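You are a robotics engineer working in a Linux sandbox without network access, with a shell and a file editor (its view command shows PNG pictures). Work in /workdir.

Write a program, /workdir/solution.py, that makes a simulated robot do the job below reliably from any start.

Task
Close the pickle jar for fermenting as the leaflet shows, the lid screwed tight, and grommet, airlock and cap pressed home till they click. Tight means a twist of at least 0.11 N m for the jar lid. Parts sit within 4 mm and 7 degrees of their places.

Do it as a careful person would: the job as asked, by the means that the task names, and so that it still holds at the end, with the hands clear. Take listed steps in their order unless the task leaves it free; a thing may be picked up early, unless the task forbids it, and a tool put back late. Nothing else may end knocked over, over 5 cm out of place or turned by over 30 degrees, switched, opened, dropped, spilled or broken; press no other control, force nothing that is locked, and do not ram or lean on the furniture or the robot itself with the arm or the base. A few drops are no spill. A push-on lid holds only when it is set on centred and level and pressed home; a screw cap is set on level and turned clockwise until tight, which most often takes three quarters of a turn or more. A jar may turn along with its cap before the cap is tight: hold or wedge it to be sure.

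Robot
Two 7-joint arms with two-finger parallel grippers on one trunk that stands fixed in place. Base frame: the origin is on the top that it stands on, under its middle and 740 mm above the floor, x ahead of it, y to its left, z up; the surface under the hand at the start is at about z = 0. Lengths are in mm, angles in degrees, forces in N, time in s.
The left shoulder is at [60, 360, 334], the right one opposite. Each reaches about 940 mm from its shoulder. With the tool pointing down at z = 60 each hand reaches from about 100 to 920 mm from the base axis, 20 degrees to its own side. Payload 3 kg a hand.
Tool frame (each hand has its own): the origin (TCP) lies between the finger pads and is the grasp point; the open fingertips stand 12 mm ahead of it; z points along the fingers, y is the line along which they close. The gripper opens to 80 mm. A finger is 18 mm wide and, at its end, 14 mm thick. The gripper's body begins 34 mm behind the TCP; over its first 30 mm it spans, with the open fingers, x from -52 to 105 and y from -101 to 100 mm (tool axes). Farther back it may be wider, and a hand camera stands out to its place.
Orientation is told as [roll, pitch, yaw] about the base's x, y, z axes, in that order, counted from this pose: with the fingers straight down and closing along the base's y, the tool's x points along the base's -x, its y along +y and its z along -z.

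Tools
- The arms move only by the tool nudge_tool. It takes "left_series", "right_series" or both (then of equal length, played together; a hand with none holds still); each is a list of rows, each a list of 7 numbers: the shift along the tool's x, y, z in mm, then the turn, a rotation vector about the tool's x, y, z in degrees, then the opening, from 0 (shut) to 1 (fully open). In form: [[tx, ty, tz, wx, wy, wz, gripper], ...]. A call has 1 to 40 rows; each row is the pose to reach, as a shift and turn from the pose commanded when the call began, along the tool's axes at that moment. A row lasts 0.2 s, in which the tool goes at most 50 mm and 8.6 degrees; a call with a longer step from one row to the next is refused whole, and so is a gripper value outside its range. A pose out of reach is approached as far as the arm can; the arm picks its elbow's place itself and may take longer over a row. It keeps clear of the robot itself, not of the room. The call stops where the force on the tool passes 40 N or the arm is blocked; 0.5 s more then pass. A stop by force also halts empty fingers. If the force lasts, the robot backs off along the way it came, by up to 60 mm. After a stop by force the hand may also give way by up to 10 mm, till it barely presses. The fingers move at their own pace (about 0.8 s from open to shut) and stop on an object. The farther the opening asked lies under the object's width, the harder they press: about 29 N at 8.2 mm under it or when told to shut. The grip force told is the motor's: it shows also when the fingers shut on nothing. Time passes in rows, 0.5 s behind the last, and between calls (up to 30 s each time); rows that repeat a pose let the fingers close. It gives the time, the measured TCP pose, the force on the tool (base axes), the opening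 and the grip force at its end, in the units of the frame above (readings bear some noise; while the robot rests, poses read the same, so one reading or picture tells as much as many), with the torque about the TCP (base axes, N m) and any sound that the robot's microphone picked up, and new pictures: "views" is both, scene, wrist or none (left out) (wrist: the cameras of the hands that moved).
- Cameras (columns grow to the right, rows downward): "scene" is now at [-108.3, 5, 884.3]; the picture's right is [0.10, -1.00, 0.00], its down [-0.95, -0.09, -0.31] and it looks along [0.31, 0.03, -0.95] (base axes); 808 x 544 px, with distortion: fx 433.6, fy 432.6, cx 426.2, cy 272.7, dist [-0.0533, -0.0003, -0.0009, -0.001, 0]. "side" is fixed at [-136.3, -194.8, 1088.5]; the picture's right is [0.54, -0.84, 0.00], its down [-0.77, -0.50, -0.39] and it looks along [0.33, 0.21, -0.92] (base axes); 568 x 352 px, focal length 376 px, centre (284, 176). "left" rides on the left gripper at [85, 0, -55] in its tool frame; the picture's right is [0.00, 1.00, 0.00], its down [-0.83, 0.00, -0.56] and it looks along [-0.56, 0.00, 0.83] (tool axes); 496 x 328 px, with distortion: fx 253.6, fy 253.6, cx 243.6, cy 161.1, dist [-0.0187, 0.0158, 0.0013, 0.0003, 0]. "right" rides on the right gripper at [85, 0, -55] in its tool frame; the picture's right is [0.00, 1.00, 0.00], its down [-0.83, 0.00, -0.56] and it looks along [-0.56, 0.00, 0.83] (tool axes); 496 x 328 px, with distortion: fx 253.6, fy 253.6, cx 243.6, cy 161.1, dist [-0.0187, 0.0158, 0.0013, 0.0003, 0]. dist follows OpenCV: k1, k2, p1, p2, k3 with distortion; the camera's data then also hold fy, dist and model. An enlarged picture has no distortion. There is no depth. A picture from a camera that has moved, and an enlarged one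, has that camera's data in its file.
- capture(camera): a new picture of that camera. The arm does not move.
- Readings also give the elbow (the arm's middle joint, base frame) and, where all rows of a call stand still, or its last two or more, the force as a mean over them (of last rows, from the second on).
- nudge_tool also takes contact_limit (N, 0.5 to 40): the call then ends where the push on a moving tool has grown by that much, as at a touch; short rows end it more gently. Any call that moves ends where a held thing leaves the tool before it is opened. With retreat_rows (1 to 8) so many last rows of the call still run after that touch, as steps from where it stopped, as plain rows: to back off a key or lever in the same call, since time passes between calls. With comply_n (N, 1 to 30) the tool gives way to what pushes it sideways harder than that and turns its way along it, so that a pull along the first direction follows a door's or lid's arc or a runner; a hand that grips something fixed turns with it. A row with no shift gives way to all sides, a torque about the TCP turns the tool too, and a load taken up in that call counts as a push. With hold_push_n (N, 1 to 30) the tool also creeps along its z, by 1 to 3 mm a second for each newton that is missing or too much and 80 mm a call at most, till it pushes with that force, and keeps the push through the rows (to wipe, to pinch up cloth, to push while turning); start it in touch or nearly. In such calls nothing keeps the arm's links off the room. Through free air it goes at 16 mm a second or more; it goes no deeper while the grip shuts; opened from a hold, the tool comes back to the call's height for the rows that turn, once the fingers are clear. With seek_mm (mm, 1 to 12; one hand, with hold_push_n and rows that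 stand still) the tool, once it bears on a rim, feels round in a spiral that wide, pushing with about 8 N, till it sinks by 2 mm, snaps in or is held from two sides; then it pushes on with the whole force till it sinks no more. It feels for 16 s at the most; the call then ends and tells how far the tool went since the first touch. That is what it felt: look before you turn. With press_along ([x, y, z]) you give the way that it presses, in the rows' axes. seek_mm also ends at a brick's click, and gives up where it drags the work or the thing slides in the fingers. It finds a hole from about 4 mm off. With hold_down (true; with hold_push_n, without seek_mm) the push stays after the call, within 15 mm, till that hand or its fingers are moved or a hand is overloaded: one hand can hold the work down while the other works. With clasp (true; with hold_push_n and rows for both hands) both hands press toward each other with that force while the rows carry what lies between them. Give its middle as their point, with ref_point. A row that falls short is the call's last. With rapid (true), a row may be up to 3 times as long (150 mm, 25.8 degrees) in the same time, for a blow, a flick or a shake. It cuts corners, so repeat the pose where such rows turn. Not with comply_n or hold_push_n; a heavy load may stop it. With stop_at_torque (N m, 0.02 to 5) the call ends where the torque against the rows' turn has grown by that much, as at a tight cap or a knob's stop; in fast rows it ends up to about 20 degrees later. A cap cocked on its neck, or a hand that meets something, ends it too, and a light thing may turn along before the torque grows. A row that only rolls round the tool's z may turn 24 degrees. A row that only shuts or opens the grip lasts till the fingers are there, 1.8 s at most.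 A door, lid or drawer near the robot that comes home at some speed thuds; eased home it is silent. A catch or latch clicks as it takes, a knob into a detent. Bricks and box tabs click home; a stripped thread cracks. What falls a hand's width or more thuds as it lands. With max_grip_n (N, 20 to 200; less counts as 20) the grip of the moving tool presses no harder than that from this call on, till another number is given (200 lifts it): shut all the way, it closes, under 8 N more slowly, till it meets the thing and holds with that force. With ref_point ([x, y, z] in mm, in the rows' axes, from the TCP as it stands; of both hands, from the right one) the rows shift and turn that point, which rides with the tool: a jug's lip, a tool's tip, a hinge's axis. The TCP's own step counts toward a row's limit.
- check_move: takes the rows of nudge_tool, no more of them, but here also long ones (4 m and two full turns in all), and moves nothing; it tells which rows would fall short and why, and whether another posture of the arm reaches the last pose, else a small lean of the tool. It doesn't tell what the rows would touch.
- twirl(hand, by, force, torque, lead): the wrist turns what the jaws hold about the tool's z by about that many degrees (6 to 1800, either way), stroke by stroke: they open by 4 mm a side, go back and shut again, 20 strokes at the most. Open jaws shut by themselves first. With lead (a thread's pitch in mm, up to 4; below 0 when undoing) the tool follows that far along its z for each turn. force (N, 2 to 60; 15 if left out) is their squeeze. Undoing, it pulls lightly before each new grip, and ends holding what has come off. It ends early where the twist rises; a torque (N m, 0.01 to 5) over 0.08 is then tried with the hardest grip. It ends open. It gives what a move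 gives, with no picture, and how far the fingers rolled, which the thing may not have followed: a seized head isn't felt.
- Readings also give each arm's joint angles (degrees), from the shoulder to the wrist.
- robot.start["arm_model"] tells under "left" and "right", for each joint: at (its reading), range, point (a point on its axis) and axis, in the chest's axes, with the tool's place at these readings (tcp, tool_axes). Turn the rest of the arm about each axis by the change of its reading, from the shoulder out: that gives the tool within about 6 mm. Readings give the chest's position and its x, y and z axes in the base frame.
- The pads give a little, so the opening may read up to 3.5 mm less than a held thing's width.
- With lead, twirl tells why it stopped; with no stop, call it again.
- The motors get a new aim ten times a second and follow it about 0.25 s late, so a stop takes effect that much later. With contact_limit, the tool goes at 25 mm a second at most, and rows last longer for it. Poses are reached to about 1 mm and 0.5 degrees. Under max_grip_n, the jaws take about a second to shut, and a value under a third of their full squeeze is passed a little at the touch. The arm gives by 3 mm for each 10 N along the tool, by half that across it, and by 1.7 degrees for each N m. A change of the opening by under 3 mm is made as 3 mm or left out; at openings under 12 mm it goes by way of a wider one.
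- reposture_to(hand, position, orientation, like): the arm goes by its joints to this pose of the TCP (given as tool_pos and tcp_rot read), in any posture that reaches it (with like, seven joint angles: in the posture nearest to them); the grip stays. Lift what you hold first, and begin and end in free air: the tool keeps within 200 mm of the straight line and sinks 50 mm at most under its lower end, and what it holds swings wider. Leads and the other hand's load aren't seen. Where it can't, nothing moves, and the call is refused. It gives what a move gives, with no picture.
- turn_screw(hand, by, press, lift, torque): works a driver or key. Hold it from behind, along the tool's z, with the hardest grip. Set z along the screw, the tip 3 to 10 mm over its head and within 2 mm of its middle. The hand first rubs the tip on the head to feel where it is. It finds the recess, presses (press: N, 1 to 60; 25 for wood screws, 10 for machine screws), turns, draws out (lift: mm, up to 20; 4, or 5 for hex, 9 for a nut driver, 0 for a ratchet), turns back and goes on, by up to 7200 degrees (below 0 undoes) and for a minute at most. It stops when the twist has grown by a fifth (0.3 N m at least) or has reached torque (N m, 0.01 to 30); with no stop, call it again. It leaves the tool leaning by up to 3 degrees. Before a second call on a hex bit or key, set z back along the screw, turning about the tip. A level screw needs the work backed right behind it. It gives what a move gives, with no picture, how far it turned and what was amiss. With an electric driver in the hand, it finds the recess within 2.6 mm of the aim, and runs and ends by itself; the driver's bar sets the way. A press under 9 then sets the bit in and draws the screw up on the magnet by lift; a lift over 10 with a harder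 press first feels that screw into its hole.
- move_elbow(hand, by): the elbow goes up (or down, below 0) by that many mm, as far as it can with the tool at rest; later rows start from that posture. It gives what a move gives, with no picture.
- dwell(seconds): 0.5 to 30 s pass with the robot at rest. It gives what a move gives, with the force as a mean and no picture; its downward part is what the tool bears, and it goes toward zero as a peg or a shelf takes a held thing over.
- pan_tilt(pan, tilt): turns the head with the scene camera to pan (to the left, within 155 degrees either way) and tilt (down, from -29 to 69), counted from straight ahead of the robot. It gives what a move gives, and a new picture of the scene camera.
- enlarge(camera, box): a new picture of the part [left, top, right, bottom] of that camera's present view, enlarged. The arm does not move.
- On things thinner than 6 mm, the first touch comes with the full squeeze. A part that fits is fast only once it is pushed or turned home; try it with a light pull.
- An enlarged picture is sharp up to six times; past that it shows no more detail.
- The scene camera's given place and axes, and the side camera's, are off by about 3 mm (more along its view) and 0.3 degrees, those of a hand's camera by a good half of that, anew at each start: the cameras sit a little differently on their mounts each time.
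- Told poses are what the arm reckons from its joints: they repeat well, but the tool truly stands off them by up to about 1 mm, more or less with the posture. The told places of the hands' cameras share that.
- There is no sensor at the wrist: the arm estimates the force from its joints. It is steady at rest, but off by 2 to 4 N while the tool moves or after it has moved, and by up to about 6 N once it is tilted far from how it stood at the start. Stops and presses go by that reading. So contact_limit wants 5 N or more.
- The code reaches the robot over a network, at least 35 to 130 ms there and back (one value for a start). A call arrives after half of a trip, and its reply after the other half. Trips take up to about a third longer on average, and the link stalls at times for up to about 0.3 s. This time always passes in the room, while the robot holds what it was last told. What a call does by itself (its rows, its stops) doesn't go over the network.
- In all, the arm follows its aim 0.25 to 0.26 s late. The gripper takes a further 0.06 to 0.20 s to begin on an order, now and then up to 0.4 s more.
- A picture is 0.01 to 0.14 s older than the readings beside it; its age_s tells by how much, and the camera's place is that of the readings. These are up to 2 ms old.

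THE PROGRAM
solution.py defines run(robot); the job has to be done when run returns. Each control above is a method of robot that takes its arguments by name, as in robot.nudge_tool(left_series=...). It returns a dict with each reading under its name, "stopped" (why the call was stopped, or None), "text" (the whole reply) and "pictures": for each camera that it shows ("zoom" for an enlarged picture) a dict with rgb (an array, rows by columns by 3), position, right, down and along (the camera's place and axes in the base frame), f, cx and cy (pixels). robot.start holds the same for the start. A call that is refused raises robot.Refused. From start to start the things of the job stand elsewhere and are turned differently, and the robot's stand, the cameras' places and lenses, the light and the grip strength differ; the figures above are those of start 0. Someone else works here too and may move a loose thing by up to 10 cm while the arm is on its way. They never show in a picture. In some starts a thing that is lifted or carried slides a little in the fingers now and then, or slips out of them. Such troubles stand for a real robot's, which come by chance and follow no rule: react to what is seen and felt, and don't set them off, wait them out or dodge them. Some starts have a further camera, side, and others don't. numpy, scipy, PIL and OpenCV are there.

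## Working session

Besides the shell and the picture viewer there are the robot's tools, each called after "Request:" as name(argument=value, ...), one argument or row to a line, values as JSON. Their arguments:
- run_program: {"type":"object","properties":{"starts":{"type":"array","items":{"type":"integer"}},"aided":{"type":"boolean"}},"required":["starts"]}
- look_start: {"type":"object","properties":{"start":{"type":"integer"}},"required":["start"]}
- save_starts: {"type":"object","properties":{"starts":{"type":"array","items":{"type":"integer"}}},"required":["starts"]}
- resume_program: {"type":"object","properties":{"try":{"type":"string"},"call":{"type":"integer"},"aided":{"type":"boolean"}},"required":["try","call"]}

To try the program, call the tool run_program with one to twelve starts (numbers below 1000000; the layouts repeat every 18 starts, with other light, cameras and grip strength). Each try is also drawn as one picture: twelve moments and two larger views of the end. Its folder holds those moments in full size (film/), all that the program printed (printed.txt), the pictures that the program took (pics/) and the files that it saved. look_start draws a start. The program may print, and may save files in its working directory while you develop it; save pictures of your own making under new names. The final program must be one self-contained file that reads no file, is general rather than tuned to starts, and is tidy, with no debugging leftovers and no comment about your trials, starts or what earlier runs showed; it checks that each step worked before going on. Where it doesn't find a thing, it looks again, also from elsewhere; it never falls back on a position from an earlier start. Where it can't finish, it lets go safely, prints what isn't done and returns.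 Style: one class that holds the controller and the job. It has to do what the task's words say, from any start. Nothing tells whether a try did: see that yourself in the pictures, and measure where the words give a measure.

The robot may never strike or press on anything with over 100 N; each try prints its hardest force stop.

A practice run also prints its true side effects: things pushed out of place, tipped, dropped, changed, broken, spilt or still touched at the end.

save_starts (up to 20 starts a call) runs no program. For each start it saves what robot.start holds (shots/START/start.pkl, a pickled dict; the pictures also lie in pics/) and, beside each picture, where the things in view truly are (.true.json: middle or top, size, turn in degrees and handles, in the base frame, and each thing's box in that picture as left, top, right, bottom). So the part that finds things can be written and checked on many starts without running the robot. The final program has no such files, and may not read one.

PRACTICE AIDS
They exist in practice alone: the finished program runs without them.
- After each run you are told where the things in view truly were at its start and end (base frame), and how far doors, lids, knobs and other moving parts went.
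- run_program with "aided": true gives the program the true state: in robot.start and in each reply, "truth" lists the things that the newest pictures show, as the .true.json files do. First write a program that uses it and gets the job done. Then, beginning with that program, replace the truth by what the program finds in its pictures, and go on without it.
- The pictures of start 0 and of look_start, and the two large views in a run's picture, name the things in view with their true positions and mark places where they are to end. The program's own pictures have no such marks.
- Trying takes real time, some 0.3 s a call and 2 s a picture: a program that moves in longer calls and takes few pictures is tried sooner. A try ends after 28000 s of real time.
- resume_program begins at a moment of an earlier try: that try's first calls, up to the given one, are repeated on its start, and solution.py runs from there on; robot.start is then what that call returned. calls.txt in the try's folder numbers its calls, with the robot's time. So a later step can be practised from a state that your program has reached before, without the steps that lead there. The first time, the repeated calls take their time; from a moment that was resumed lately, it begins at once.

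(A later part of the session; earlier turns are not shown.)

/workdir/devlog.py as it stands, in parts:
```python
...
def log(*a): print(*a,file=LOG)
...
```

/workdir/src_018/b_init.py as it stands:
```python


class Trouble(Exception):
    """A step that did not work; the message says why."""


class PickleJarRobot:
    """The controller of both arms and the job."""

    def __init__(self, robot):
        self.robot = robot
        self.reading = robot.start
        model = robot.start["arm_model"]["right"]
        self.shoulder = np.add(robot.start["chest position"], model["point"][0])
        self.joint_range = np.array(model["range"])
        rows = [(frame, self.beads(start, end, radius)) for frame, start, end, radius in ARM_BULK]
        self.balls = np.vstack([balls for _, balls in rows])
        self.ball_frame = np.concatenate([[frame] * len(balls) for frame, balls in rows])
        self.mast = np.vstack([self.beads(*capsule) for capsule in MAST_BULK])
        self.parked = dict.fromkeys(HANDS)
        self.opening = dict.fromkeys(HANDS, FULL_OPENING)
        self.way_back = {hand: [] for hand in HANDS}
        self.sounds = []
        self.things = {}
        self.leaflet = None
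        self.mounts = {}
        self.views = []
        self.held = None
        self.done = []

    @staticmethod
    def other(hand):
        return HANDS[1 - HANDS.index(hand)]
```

```bash
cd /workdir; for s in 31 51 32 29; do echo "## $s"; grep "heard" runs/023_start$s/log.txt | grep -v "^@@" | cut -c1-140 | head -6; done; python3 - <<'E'
import re
for s,k in ((51,0),(51,3),(31,3)):
    L=open(f'runs/023_start{s}/log.txt').read().split('\n'); I=[i for i,l in enumerate(L) if l.startswith('@@')]
    print('---',s); print('\n'.join(l[:125] for l in L[I[k]-13:I[k]-3] if 'w 0.0' in l or 'dwell' in l))
E
```

```text
## 31
 271.9 nudge l [193.4, 19.9, 206.0] [0.0, 0.0, -120.1] F [-8.4, 6.3, 28.3] Mz -0.11 w 21.4 22.6   ['heard: snap']
 317.9 nudge l [193.7, 19.5, 249.9] [0.0, 0.2, -120.1] F [-3.2, 8.0, 25.1] Mz 0.02 w 31.6 39.4   ['heard: snap']
 453.6 nudge l [194.3, 20.2, 278.8] [0.3, -0.2, -120.3] F [-2.8, 3.6, 27.2] Mz -0.01 w 0.0 28.7   ['heard: snap, pop']
## 51
 214.8 nudge r [146.4, -13.7, 206.1] [-0.3, 0.0, 120.2] F [-6.3, -7.3, 31.4] Mz -0.12 w 21.4 22.8   ['heard: snap']
 271.0 nudge l [146.6, -15.7, 249.6] [0.1, 0.0, -120.2] F [-3.6, 7.2, 28.0] Mz 0.11 w 31.9 40.5   ['heard: snap']
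 394.1 nudge l [147.7, -15.6, 278.4] [0.3, -0.2, -120.0] F [-0.8, 5.1, 25.1] Mz 0.14 w 0.0 27.9   ['heard: snap, pop']
 395.3 nudge l [147.6, -15.5, 278.3] [0.3, -0.2, -120.0] F [-1.3, 8.0, 30.2] Mz 0.16 w 0.0 27.9   ['heard: snap']
 432.5 nudge l [146.9, -15.1, 278.4] [-0.2, -0.2, -120.0] F [-0.9, 0.7, 11.7] Mz 0.11 w 0.0 22.9   ['heard: pop']
 433.6 nudge l [147.1, -15.2, 278.4] [-0.2, -0.2, -120.0] F [-3.6, 3.4, 16.8] Mz 0.07 w 0.0 22.2   ['heard: snap']
## 32
 281.6 nudge l [164.3, 31.9, 205.7] [0.2, -0.2, -120.1] F [-6.4, 9.4, 29.8] Mz 0.04 w 21.4 21.5   ['heard: snap']
 327.6 nudge l [163.7, 30.9, 249.0] [-0.2, 0.0, -119.9] F [-2.0, 7.0, 23.2] Mz -0.04 w 31.6 49.9   ['heard: snap']
 447.7 nudge l [165.2, 30.5, 278.6] [0.3, 0.0, -120.1] F [-0.6, 5.4, 26.0] Mz -0.09 w 0.0 26.3   ['heard: snap, pop']
## 29
  44.1 nudge r [161.5, 203.1, 264.8] [-0.2, -0.3, 130.0] F [-1.5, 0.4, -0.2] Mz 0.02 w 0.0 34.2 [76, 8, 4, 119, -1, 53, -50]  ['heard: thud'
 305.6 nudge r [136.6, 14.0, 213.2] [-0.3, -0.2, 120.0] F [-3.7, -11.3, 33.0] Mz -0.13 w 0.0 36.0   ['heard: snap']
 352.6 nudge r [136.7, 15.2, 249.6] [0.2, 0.1, 120.0] F [-3.3, -6.1, 21.9] Mz 0.07 w 31.6 46.8   ['heard: snap']
 462.9 nudge l [137.5, 12.2, 279.2] [0.2, -0.1, -119.9] F [-0.9, 2.6, 13.2] Mz 0.08 w 0.0 30.3   ['heard: snap, pop']
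--- 51
 384.2 nudge l [146.8, -14.5, 320.8] [0.0, 0.0, -120.0] F [0.5, 0.0, 1.0] Mz 0.12 w 0.0 27.9  {'max_grip_n': 200} 
 386.2 nudge l [147.0, -14.9, 288.5] [0.0, 0.0, -120.0] F [-0.6, 0.3, 1.5] Mz 0.16 w 0.0 28.6  {'contact_limit': 8} 
 388.3 nudge l [147.5, -14.8, 279.9] [0.0, 0.0, -120.0] F [-1.1, 0.1, 1.3] Mz 0.04 w 0.0 28.1  {'contact_limit': 6} [": the f
 389.5 nudge l [147.6, -15.1, 279.8] [0.0, 0.0, -120.0] F [-1.0, 1.0, 5.2] Mz 0.03 w 0.0 27.8   
 390.6 nudge l [147.3, -15.2, 279.7] [0.1, -0.1, -120.0] F [0.2, 2.5, 12.0] Mz 0.05 w 0.0 27.4   
 391.8 nudge l [147.4, -15.2, 279.5] [0.2, -0.2, -120.0] F [-0.7, 2.0, 16.2] Mz 0.1 w 0.0 27.3   
 392.9 nudge l [147.5, -15.3, 279.4] [0.3, -0.2, -120.0] F [-0.8, 3.4, 20.5] Mz 0.15 w 0.0 28.3   
 394.1 nudge l [147.7, -15.6, 278.4] [0.3, -0.2, -120.0] F [-0.8, 5.1, 25.1] Mz 0.14 w 0.0 27.9   ['heard: snap, pop']
 395.3 nudge l [147.6, -15.5, 278.3] [0.3, -0.2, -120.0] F [-1.3, 8.0, 30.2] Mz 0.16 w 0.0 27.9   ['heard: snap']
--- 51
 427.9 nudge l [147.3, -14.0, 287.7] [0.0, 0.1, -120.0] F [-0.1, -0.5, 1.8] Mz -0.07 w 0.0 22.4  {'contact_limit': 8} 
 430.1 nudge l [146.7, -15.0, 278.6] [0.0, 0.1, -120.0] F [0.0, -0.3, 1.8] Mz -0.01 w 0.0 22.8  {'contact_limit': 6} [": the 
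 431.3 nudge l [146.8, -15.2, 278.5] [0.1, 0.1, -120.0] F [-0.3, 0.9, 5.7] Mz 0.03 w 0.0 22.8   
 432.5 nudge l [146.9, -15.1, 278.4] [-0.2, -0.2, -120.0] F [-0.9, 0.7, 11.7] Mz 0.11 w 0.0 22.9   ['heard: pop']
 433.6 nudge l [147.1, -15.2, 278.4] [-0.2, -0.2, -120.0] F [-3.6, 3.4, 16.8] Mz 0.07 w 0.0 22.2   ['heard: snap']
 434.8 nudge l [147.1, -15.3, 278.3] [-0.2, -0.3, -120.0] F [-4.4, 5.4, 24.2] Mz 0.07 w 0.0 22.6   
 435.9 nudge l [147.2, -15.5, 278.3] [-0.1, -0.3, -120.0] F [-4.6, 6.7, 28.7] Mz 0.08 w 0.0 22.2   
 437.1 nudge l [147.4, -15.7, 278.3] [0.0, -0.3, -120.0] F [-3.1, 7.9, 32.9] Mz 0.01 w 0.0 23.3   
 438.1 nudge l [147.3, -15.8, 278.2] [0.0, -0.3, -120.0] F [-3.0, 8.2, 35.2] Mz 0.02 w 0.0 22.8   
 439.6 dwell r [-57.8, -683.3, 763.5] [0.1, 0.0, -109.9] F [-1.0, -1.2, -1.1] Mz 0.06 w 31.4 0.1  {'seconds': 1.0} 
--- 31
 489.4 nudge l [193.6, 20.6, 287.5] [0.1, -0.2, -119.7] F [-1.1, 0.2, 0.5] Mz -0.02 w 0.0 21.0  {'contact_limit': 8} 
 491.4 nudge l [193.7, 20.8, 280.0] [0.1, -0.2, -119.7] F [-1.4, -1.2, 1.4] Mz 0.02 w 0.0 20.9  {'contact_limit': 6} [": the 
 492.6 nudge l [193.8, 20.9, 279.9] [0.2, -0.2, -119.7] F [-1.1, -0.7, 5.0] Mz 0.02 w 0.0 20.5   
 493.7 nudge l [194.0, 20.7, 279.7] [0.3, -0.3, -119.7] F [-1.3, 0.0, 12.1] Mz -0.02 w 0.0 20.3   
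 494.9 nudge l [194.4, 20.2, 279.8] [0.4, -0.4, -119.7] F [-1.6, 0.7, 15.8] Mz -0.01 w 0.0 20.9   
 496.0 nudge l [194.3, 19.9, 279.6] [0.4, -0.4, -119.7] F [-1.2, 0.3, 20.2] Mz 0.0 w 0.0 21.1   
 497.2 nudge l [194.3, 19.8, 278.8] [0.4, -0.3, -119.7] F [-3.5, 3.6, 25.6] Mz 0.08 w 0.0 20.6   
 498.4 nudge l [194.3, 20.0, 278.7] [0.5, -0.4, -119.7] F [-4.0, 3.9, 30.4] Mz 0.06 w 0.0 20.7   
 499.3 nudge l [194.4, 19.3, 278.7] [0.5, -0.3, -119.7] F [-2.6, 5.9, 35.0] Mz 0.09 w 0.0 20.9   
 500.9 dwell r [-58.0, -683.7, 762.9] [0.1, 0.0, -109.8] F [-1.2, 1.1, 0.6] Mz 0.13 w 31.6 0.1  {'seconds': 1.0} 
```

```bash
cd /workdir; ls; wc -l src/*.py
```

```text
base.py
bound.pkl
devlog.py
e.py
e2.py
e3.py
e4.py
e_physics.py
ed.py
kin.py
lib.py
log.txt
mk.sh
p1.py
p2.py
p3.py
p4.py
pics
runs
sheet.py
shots
solution.py
src
src_018
src_020
src_021
start0
t.py
t2.py
t3.py
t4.py
t5.py
t_bell.py
t_cal.py
t_chain.py
t_col.py
t_dbg.py
t_drop.py
t_drop2.py
t_drop3.py
t_find.py
t_fit.py
t_free.py
t_free2.py
t_leaf.py
t_leaf2.py
t_leaf3.py
t_leaf4.py
t_loc.py
t_plan.py
t_pred.py
t_pv.py
t_r2.py
t_r3.py
t_r4.py
t_reach.py
t_rec.py
t_shape.py
t_show.py
t_slant.py
t_stats.py
t_table.py
t_view.py
v
x.py
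  128 src/a_head.py
   33 src/b_init.py
  199 src/c_kin.py
  129 src/d_move.py
   86 src/e_vision.py
  103 src/f_shapes.py
  121 src/g2_fallen.py
  271 src/g_survey.py
  429 src/h_job.py
 1499 total
```

```bash
cd /workdir; cat src/a_head.py src/b_init.py src/d_move.py
```

```text
"""Closes a pickle jar for fermenting: press, weight, lid, grommet, airlock, bell and cap."""
from collections import namedtuple
from contextlib import suppress

import cv2
import numpy as np
from scipy.ndimage import gaussian_filter
from scipy.optimize import minimize
from scipy.spatial.transform import Rotation

HANDS = ("left", "right")
UP = np.array([0.0, 0.0, 1.0])
TOOL_DOWN = np.diag([-1.0, 1.0, -1.0])
MIRROR = {"right": np.array([1.0, 1.0, 1.0]), "left": np.array([1.0, -1.0, 1.0])}

# The right arm's links (offset, length, twist); the left arm is its mirror image.
LINKS = [(0, 0, 0), (0, 0, -90), (0, 316, 90), (82.5, 0, 90), (-82.5, 384, -90), (0, 0, 90), (88, 0, 90)]
JOINT_SIGN = np.array([1, 1, 1, -1, 1, -1, 1])
JOINT_ZERO = np.array([0, 0, 0, 0, 0, 180, 0])
WRIST_TO_TCP = 207.0

# The arm's bulk as capsules: frame (0 base, 1 to 7 links, 8 tool), two ends, radius.
ARM_BULK = [
    (0, (0, 0, -303), (0, 0, -223), 72), (0, (-85, 0, -278), (0, 0, -263), 65),
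    (0, (-120, -60, -323), (20, -40, -323), 35), (0, (-120, 60, -323), (20, 40, -323), 35),
    (1, (0, 0, -190), (0, 0, -130), 58), (1, (0, 0, -130), (0, -65, -10), 56), (1, (0, -75, 0), (0, 0, 0), 58),
    (2, (0, 0, 0), (0, 0, 75), 58), (2, (0, -10, 65), (0, -130, 0), 56), (2, (0, -130, 0), (0, -190, 0), 57),
    (3, (0, 0, -120), (0, 0, -70), 57), (3, (0, 0, -70), (82, 55, 0), 54), (3, (82, 0, 0), (82, 60, 0), 54),
    (4, (0, 0, 0), (0, 0, 60), 54), (4, (0, 0, 55), (-82, 70, 0), 54), (4, (-82, 70, 0), (-82, 120, 0), 57),
    (5, (0, 0, -260), (0, 0, -215), 57), (5, (0, 20, -210), (0, 75, -140), 38),
    (5, (0, 75, -140), (0, 95, -30), 34), (5, (0, 20, 0), (0, 82, 0), 50),
    (6, (0, 0, -10), (0, 0, 15), 48), (6, (0, 0, 10), (88, 0, 0), 46), (6, (88, 40, 0), (88, -25, 0), 47),
    (7, (0, 0, 55), (0, 0, 85), 45),
    (8, (0, -75, -85), (0, 75, -85), 30), (8, (0, -80, -58), (0, 80, -58), 24),
    (8, (30, 0, -100), (90, 0, -68), 13), (8, (102, -8, -68), (102, 8, -68), 7), (8, (95, -8, -55), (95, 8, -55), 7),
    (8, (82, -8, -63), (82, 8, -63), 7), (8, (-45, -9, -49), (-45, 9, -49), 7), (8, (-31, -7, -45), (-31, 7, -45), 10),
    (8, (-33, -4, -63), (-33, 4, -63), 13),
]
FOOT_KEEP_OUT = (105.0, 190.0)
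KEEP_OUT = (10, 14, 22, 20, 20, 20, 20, 20, 20)
MAST_BULK = [((0, 0, 0), (0, 0, 40), 48), ((30, 0, 95), (-90, 0, 95), 30), ((0, 0, 100), (-160, 0, 880), 22),
             ((-160, 0, 890), (-115, 0, 890), 70)]
PARKED = (-12.0, 0.0, 62.0, 0.0, 130.0, 0.0)
PARK_HEADINGS = (20.0, 50.0, 80.0, 110.0)
FULL_OPENING = 80.0
AMPLE = 25.0
LIFT = 26.0
TRAVEL_HEIGHT = 400.0
REAR_LIMIT, RAILINGS, RAILING_HEIGHT = -190.0, (-160.0, 655.0), 260.0
LEAST_BEND = 35.0
POSTURE_DOUBT = 12.0

# Edges of a finger's pad in the tool's frame, y counted from the pad's face.
FINGER_EDGES = [((10.2, 8.5, -6), (10.2, 8.5, 8)), ((9.5, 7.2, -6.9), (-6.5, 7.2, -6.9))]
PIXEL_MIDDLE = 0.5
UNCOVERED = 1e4
FAINT_EDGE = 0.12
TRUST = 0.08

FINGER_BOXES = [((-10, -1, -8), (11, 15, 11)), ((-11, 6, -40), (12, 45, -8))]
# Each thing as a stack of cylinders (radius, from, to) and the further circles (radius, height) that show on it.
SHAPES = {
    "jar": ([(49, 0, 12), (46.8, 12, 136), (40.75, 150, 170)],
            [(37.25, 170), (42, 163.5), (42.2, 160.5), (43.25, 121), (8.9, 121)]),
    "press": ([(34.9, 0.8, 3.3), (6.3, 3.3, 39.4)], []),
    "weight": ([(32.6, 1.3, 13.6), (13, 13.6, 28.4)], [(7.3, 29.1)]),
    "lid": ([(45.1, 1.6, 16.3), (20.8, 16.3, 34.3)], [(7.3, 34.8)]),
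    "grommet": ([(6.6, 0.4, 9), (11.4, 9, 18.4)], [(5.5, 18)]),
    "airlock": ([(3.7, 1.5, 19), (6.7, 19, 25), (16, 32.4, 82)], [(14, 81.8)]),
    "bell": ([(10.8, 2, 41.5)], [(9, 43)]),
    "cap": ([(18.7, 0, 13)], []),
    "block": ([(60, 0, 28)], []),
}
LEAFLET = (420.0, 193.0, 265.0)
WOOD, WOOD_SPREAD = (0.24, -0.42), (0.2, 0.28)
# Colours relative to the wood (log red/green, log blue/green, log green) and how widely they vary.
COLOURS = {
    "wood": ((0, 0, 0), (0.06, 0.09, 0.45)),
    "leaflet": ((-0.19, 0.3, 0.2), (0.08, 0.1, 0.35)),
    "jar": ((-0.31, -0.1, -0.21), (0.12, 0.18, 0.35)),
    "lid": ((-0.18, 0.29, 0.46), (0.07, 0.1, 0.25)),
    "weight": ((-0.34, 0.47, -0.05), (0.09, 0.11, 0.3)),
    "press": ((-0.39, -0.35, -0.07), (0.13, 0.2, 0.4)),
    "cap": ((0.77, 0.25, -0.68), (0.28, 0.22, 0.4)),
    "bell": ((0.01, -0.72, 0.12), (0.11, 0.28, 0.45)),
    "grommet": ((-0.14, 0.31, -1.3), (0.16, 0.2, 0.4)),
    "airlock": ((-0.19, 0.32, 0.3), (0.08, 0.1, 0.3)),
}
# The radius of each thing where it lies ready, and heights above the table at which it is that wide.
SLICES = {"jar": (44, (100, 135)), "lid": (45, (14,)), "weight": (33, (12,)), "press": (35, (3,)),
          "cap": (19, (9,)), "bell": (11, (10, 36)), "grommet": (11, (34,)), "airlock": (16, (48, 84))}
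FOOT_HEIGHTS = {"grommet": 19.0, "airlock": 8.0}
BLOCK_HEIGHT = 28.0
# The light parts, which may fall any way up: how far from the foot their bulk lies, and where they are then gripped.
TUMBLERS = {"grommet": (11.5, 13.7), "airlock": (54.0, 64.0), "bell": (22.0, 35.0), "cap": (6.5, 6.5)}
HOLLOW, MOUTH_SHADE = ("bell", "cap"), -0.1
TABLE_MIDDLE, TABLE_SPANS = (240.0, 0.0), (400.0, 680.0)
LOOKOUTS = [(230, -230, 560), (230, 230, 560), (450, 260, 560), (450, -260, 560), (330, 0, 560), (300, 480, 560)]
CAMERA_PITCH = 34.0
SIGHTED, JAR_SIGHTED, FITS, GLASS_FITS, OVERLAPS = 0.4, 0.24, 0.27, 0.18, 0.65
LEAFLET_RANGE = 560.0
SLIDE, RAISE = np.eye(6)[:2], np.eye(6)[2:3]

# The parts in the leaflet's order: what each goes onto, the height of its foot once it is home, how far above that
# it may stop when lowered lightly, how high above its foot it is gripped, its width there, how far the fingers
# open for it, how hard they may squeeze it and how far the tool may slant when it puts the part on.
Part = namedtuple("Part", "base seat leeway grasp width opening squeeze slant")
PARTS = {
    "press": Part("jar", 125.0, 5.0, 33.0, 12.5, 36.0, 200, 8),
    "weight": Part("press", 128.0, 5.0, 28.0, 25.6, 46.0, 200, 8),
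    "lid": Part("jar", 157.0, 3.5, 31.0, 41.1, 64.0, 200, 8),
    "grommet": Part("lid", 182.0, 12.0, 24.0, 17.5, 42.0, 20, 52),
    "airlock": Part("grommet", 181.5, 12.0, 68.0, 31.0, 52.0, 200, 60),
    "bell": Part("airlock", 217.5, 8.0, 43.0, 21.4, 42.0, 20, 8),
    "cap": Part("airlock", 253.0, 5.0, 14.0, 36.9, 58.0, 20, 52),
}
PUSH_FITS = ("grommet", "airlock", "cap")
# Tilts of the tool, offsets from a part's axis and steps of yaw, from the plainest to those for the tightest corners.
GRASP_TIERS = [((0,), (0,), 10), ((-15, 15), (0,), 10), ((-24, -32, 30, 45), (0, 4), 10),
               ((-32, -35, -38, -41, -45, 55, 62), (4, 7), 5)]
FALLEN_TIERS = [(range(-55, 56, 5), (0,), 10)]
STANDING_LEANS, LYING_LEANS = (0, 6, 12), (90, 95, 100, 105, 110)
ATTEMPTS = 5
ARM_GIVE = 0.3
FULL_PUSH = 36.0
LID_THREAD = 6.0
FEELING = np.array([(0, 0), (1.8, 0), (-1.8, 0), (0, 1.5), (0, -1.5)])
STROKE, STROKE_PUSH, TIGHT_TORQUE = 150.0, 18.0, 0.3


class PickleJarRobot:
    """The controller of both arms and the job."""

    def __init__(self, robot):
        self.robot = robot
        self.reading = robot.start
        model = robot.start["arm_model"]["right"]
        self.shoulder = np.add(robot.start["chest position"], model["point"][0])
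        self.joint_range = np.array(model["range"])
        rows = [(frame, self.beads(start, end, radius)) for frame, start, end, radius in ARM_BULK]
        self.balls = np.vstack([balls for _, balls in rows])
        self.ball_frame = np.concatenate([[frame] * len(balls) for frame, balls in rows])
        self.mast = np.vstack([self.beads(*capsule) for capsule in MAST_BULK])
        self.parked = dict.fromkeys(HANDS)
        self.opening = dict.fromkeys(HANDS, FULL_OPENING)
        self.way_back = {hand: [] for hand in HANDS}
        self.dead_ends = {hand: [] for hand in HANDS}
        self.attempt = 0
        self.sounds = []
        self.things = {}
        self.leaflet = None
        self.mounts = {}
        self.views = []
        self.held = None
        self.stray = None
        self.stack = []
        self.done = []

    @staticmethod
    def other(hand):
        return HANDS[1 - HANDS.index(hand)]

    # ------------------------------------------------------------------ motion

    def call(self, control, **arguments):
        """Runs one of the robot's controls and keeps its readings and what was heard."""
        reply = getattr(self.robot, control)(**arguments)
        if "time" in reply and "left_tool_pos" in reply:
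            self.reading = reply
        self.sounds += [line for line in reply["text"].splitlines() if line.startswith("heard")]
        return reply

    def pose(self, hand):
        return np.array(self.reading[hand + "_tool_pos"]), self.rotation(*self.reading[hand + "_tcp_rot"])

    def joints(self, hand):
        return np.array(self.reading[hand + "_joint angles"])

    def row(self, hand, place, axes):
        """The shift and turn, along the tool's axes, that lead from the present pose to this one."""
        here, present = self.pose(hand)
        return np.r_[present.T @ (place - here), Rotation.from_matrix(present.T @ axes).as_rotvec(degrees=True)]

    def play(self, hand, rows, **options):
        """Plays rows of shift and turn at the present opening and gives the reason for a stop, if any."""
        series = [[*map(float, row), self.opening[hand] / FULL_OPENING] for row in rows]
        return self.call("nudge_tool", **{hand + "_series": series}, **options)["stopped"]

    def glide(self, hand, place, axes, pace=30.0, **options):
        """Goes in a straight line, easing in and out, and gives the reason for a stop, if any."""
        row = self.row(hand, place, axes)
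        count = int(min(36, np.ceil(max(np.linalg.norm(row[:3]) / pace, np.linalg.norm(row[3:]) / 7, 1))))
        shares = np.linspace(0, 1, count + 1)[1:] if count < 4 else np.r_[np.arange(0.5, count) / count, 1]
        return self.play(hand, np.outer(shares, row), **options)

    def move(self, hand, place, axes, pace=30.0, within=3.0, **options):
        """Goes to a pose through free air and makes sure that the tool is there."""
        for _ in range(4):
            miss = self.row(hand, place, axes)
            distance = np.linalg.norm(miss[:3])
            if distance < within and np.linalg.norm(miss[3:]) < max(within / 2, 0.5):
                return
            aim = place if distance > 2 else place + 0.35 * (self.pose(hand)[0] - place)
            stopped = self.glide(hand, aim, axes, pace, **options)
            if stopped:
                break
        if stopped or np.linalg.norm(self.pose(hand)[0] - place) > max(within, 3):
            raise self.blocked(hand, stopped)

    def blocked(self, hand, stopped):
        """Notes the arm's posture as one to plan round, and gives the error to raise."""
        self.dead_ends[hand].append(self.joints(hand))
        return RuntimeError(f"the {hand} hand does not get where it should ({stopped or 'out of reach'})")

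    def grip(self, hand, opening, force=200):
        """Sets the fingers, waits for them and gives the width that they end at."""
        self.opening[hand] = float(np.clip(opening, 0, FULL_OPENING))
        self.play(hand, np.zeros((1 if opening else 3, 6)), max_grip_n=force)
        return self.reading[hand + "_width"]

    def reposture(self, hand, joints):
        """Swings the arm, high above the table, into this posture."""
        place, axes = self.tool_pose(hand, joints)
        angles = Rotation.from_matrix(axes @ TOOL_DOWN).as_euler("xyz", degrees=True)
        try:
            stopped = self.call("reposture_to", hand=hand, position=place.tolist(), orientation=angles.tolist(),
                                like=np.asarray(joints, float).tolist())["stopped"]
        except self.robot.Refused:
            return False
        if stopped:
            raise RuntimeError(f"the {hand} arm was stopped on its way: {stopped}")
        return np.linalg.norm(self.pose(hand)[0] - place) < 10

    def rise(self, hand):
        """Takes the hand back up to travel height by the way that it came."""
        while self.way_back[hand]:
            place, axes = self.way_back[hand].pop()
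            if place[2] > self.pose(hand)[0][2] - 2:
                self.move(hand, place, axes, pace=40, within=8)
        place, axes = self.pose(hand)
        if place[2] < TRAVEL_HEIGHT - 15:
            self.move(hand, np.r_[place[:2], TRAVEL_HEIGHT], axes, within=8)

    def park(self, hand, heading):
        """Folds an arm up out of the other's way, facing that many degrees outward."""
        if self.parked[hand] != heading:
            self.rise(hand)
            self.parked[hand] = heading if self.reposture(hand, np.array([-heading, *PARKED])) else None
        return self.parked[hand] == heading

    def approach(self, plans):
        """Brings a hand to the top of the first plan whose way down the robot finds clear, and gives that plan."""
        distinct = []
        for plan in plans:
            if len(distinct) < 8 and not any(plan["park"] == known["park"]
                                             and np.abs(plan["joints"] - known["joints"]).max() < 8 for known in distinct):
                distinct.append(plan)
        for detour in (False, True):
            for plan in distinct[:4] if detour else distinct:
                hand = plan["hand"]
                self.rise(hand)
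                if self.park(self.other(hand), plan["park"]) and (not detour or self.park(hand, PARK_HEADINGS[0])):
                    self.parked[hand] = None
                    if self.reposture(hand, plan["joints"]) and self.reachable(hand, self.waypoints(plan), plan["axes"]):
                        self.way_back[hand] = [(plan["top"], plan["axes"])]
                        return plan
        return None

    @staticmethod
    def waypoints(plan):
        return [plan["hover"], plan["place"] + LIFT * UP, plan["place"]]

    def way_clear(self, hand, places, axes):
        """Whether the arm, as it will move from its present posture, stays clear on its way through these places."""
        corners, postures = [self.pose(hand)[0], *places], [self.joints(hand)[None]]
        for start, end in zip(corners, corners[1:]):
            for stop in np.linspace(start, end, 2 + int(np.linalg.norm(end - start) / 10))[1:]:
                postures.append(self.follow(hand, postures[-1], stop[None], axes[None], 3)[0])
        return self.link_gap(hand, np.vstack(postures)).min() > -0.5

    def reachable(self, hand, places, axes):
        """Whether the robot can take the hand through these places."""
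        rows = [[*map(float, self.row(hand, place, axes)), self.opening[hand] / FULL_OPENING] for place in places]
        return (self.way_clear(hand, places, axes)
                and "fall short" not in self.call("check_move", **{hand + "_series": rows})["text"])

    def descend(self, hand, place, axes, **options):
        """Moves to a lower pose and notes it for the way back."""
        self.move(hand, place, axes, **options)
        self.way_back[hand].append((np.array(place), axes))
```

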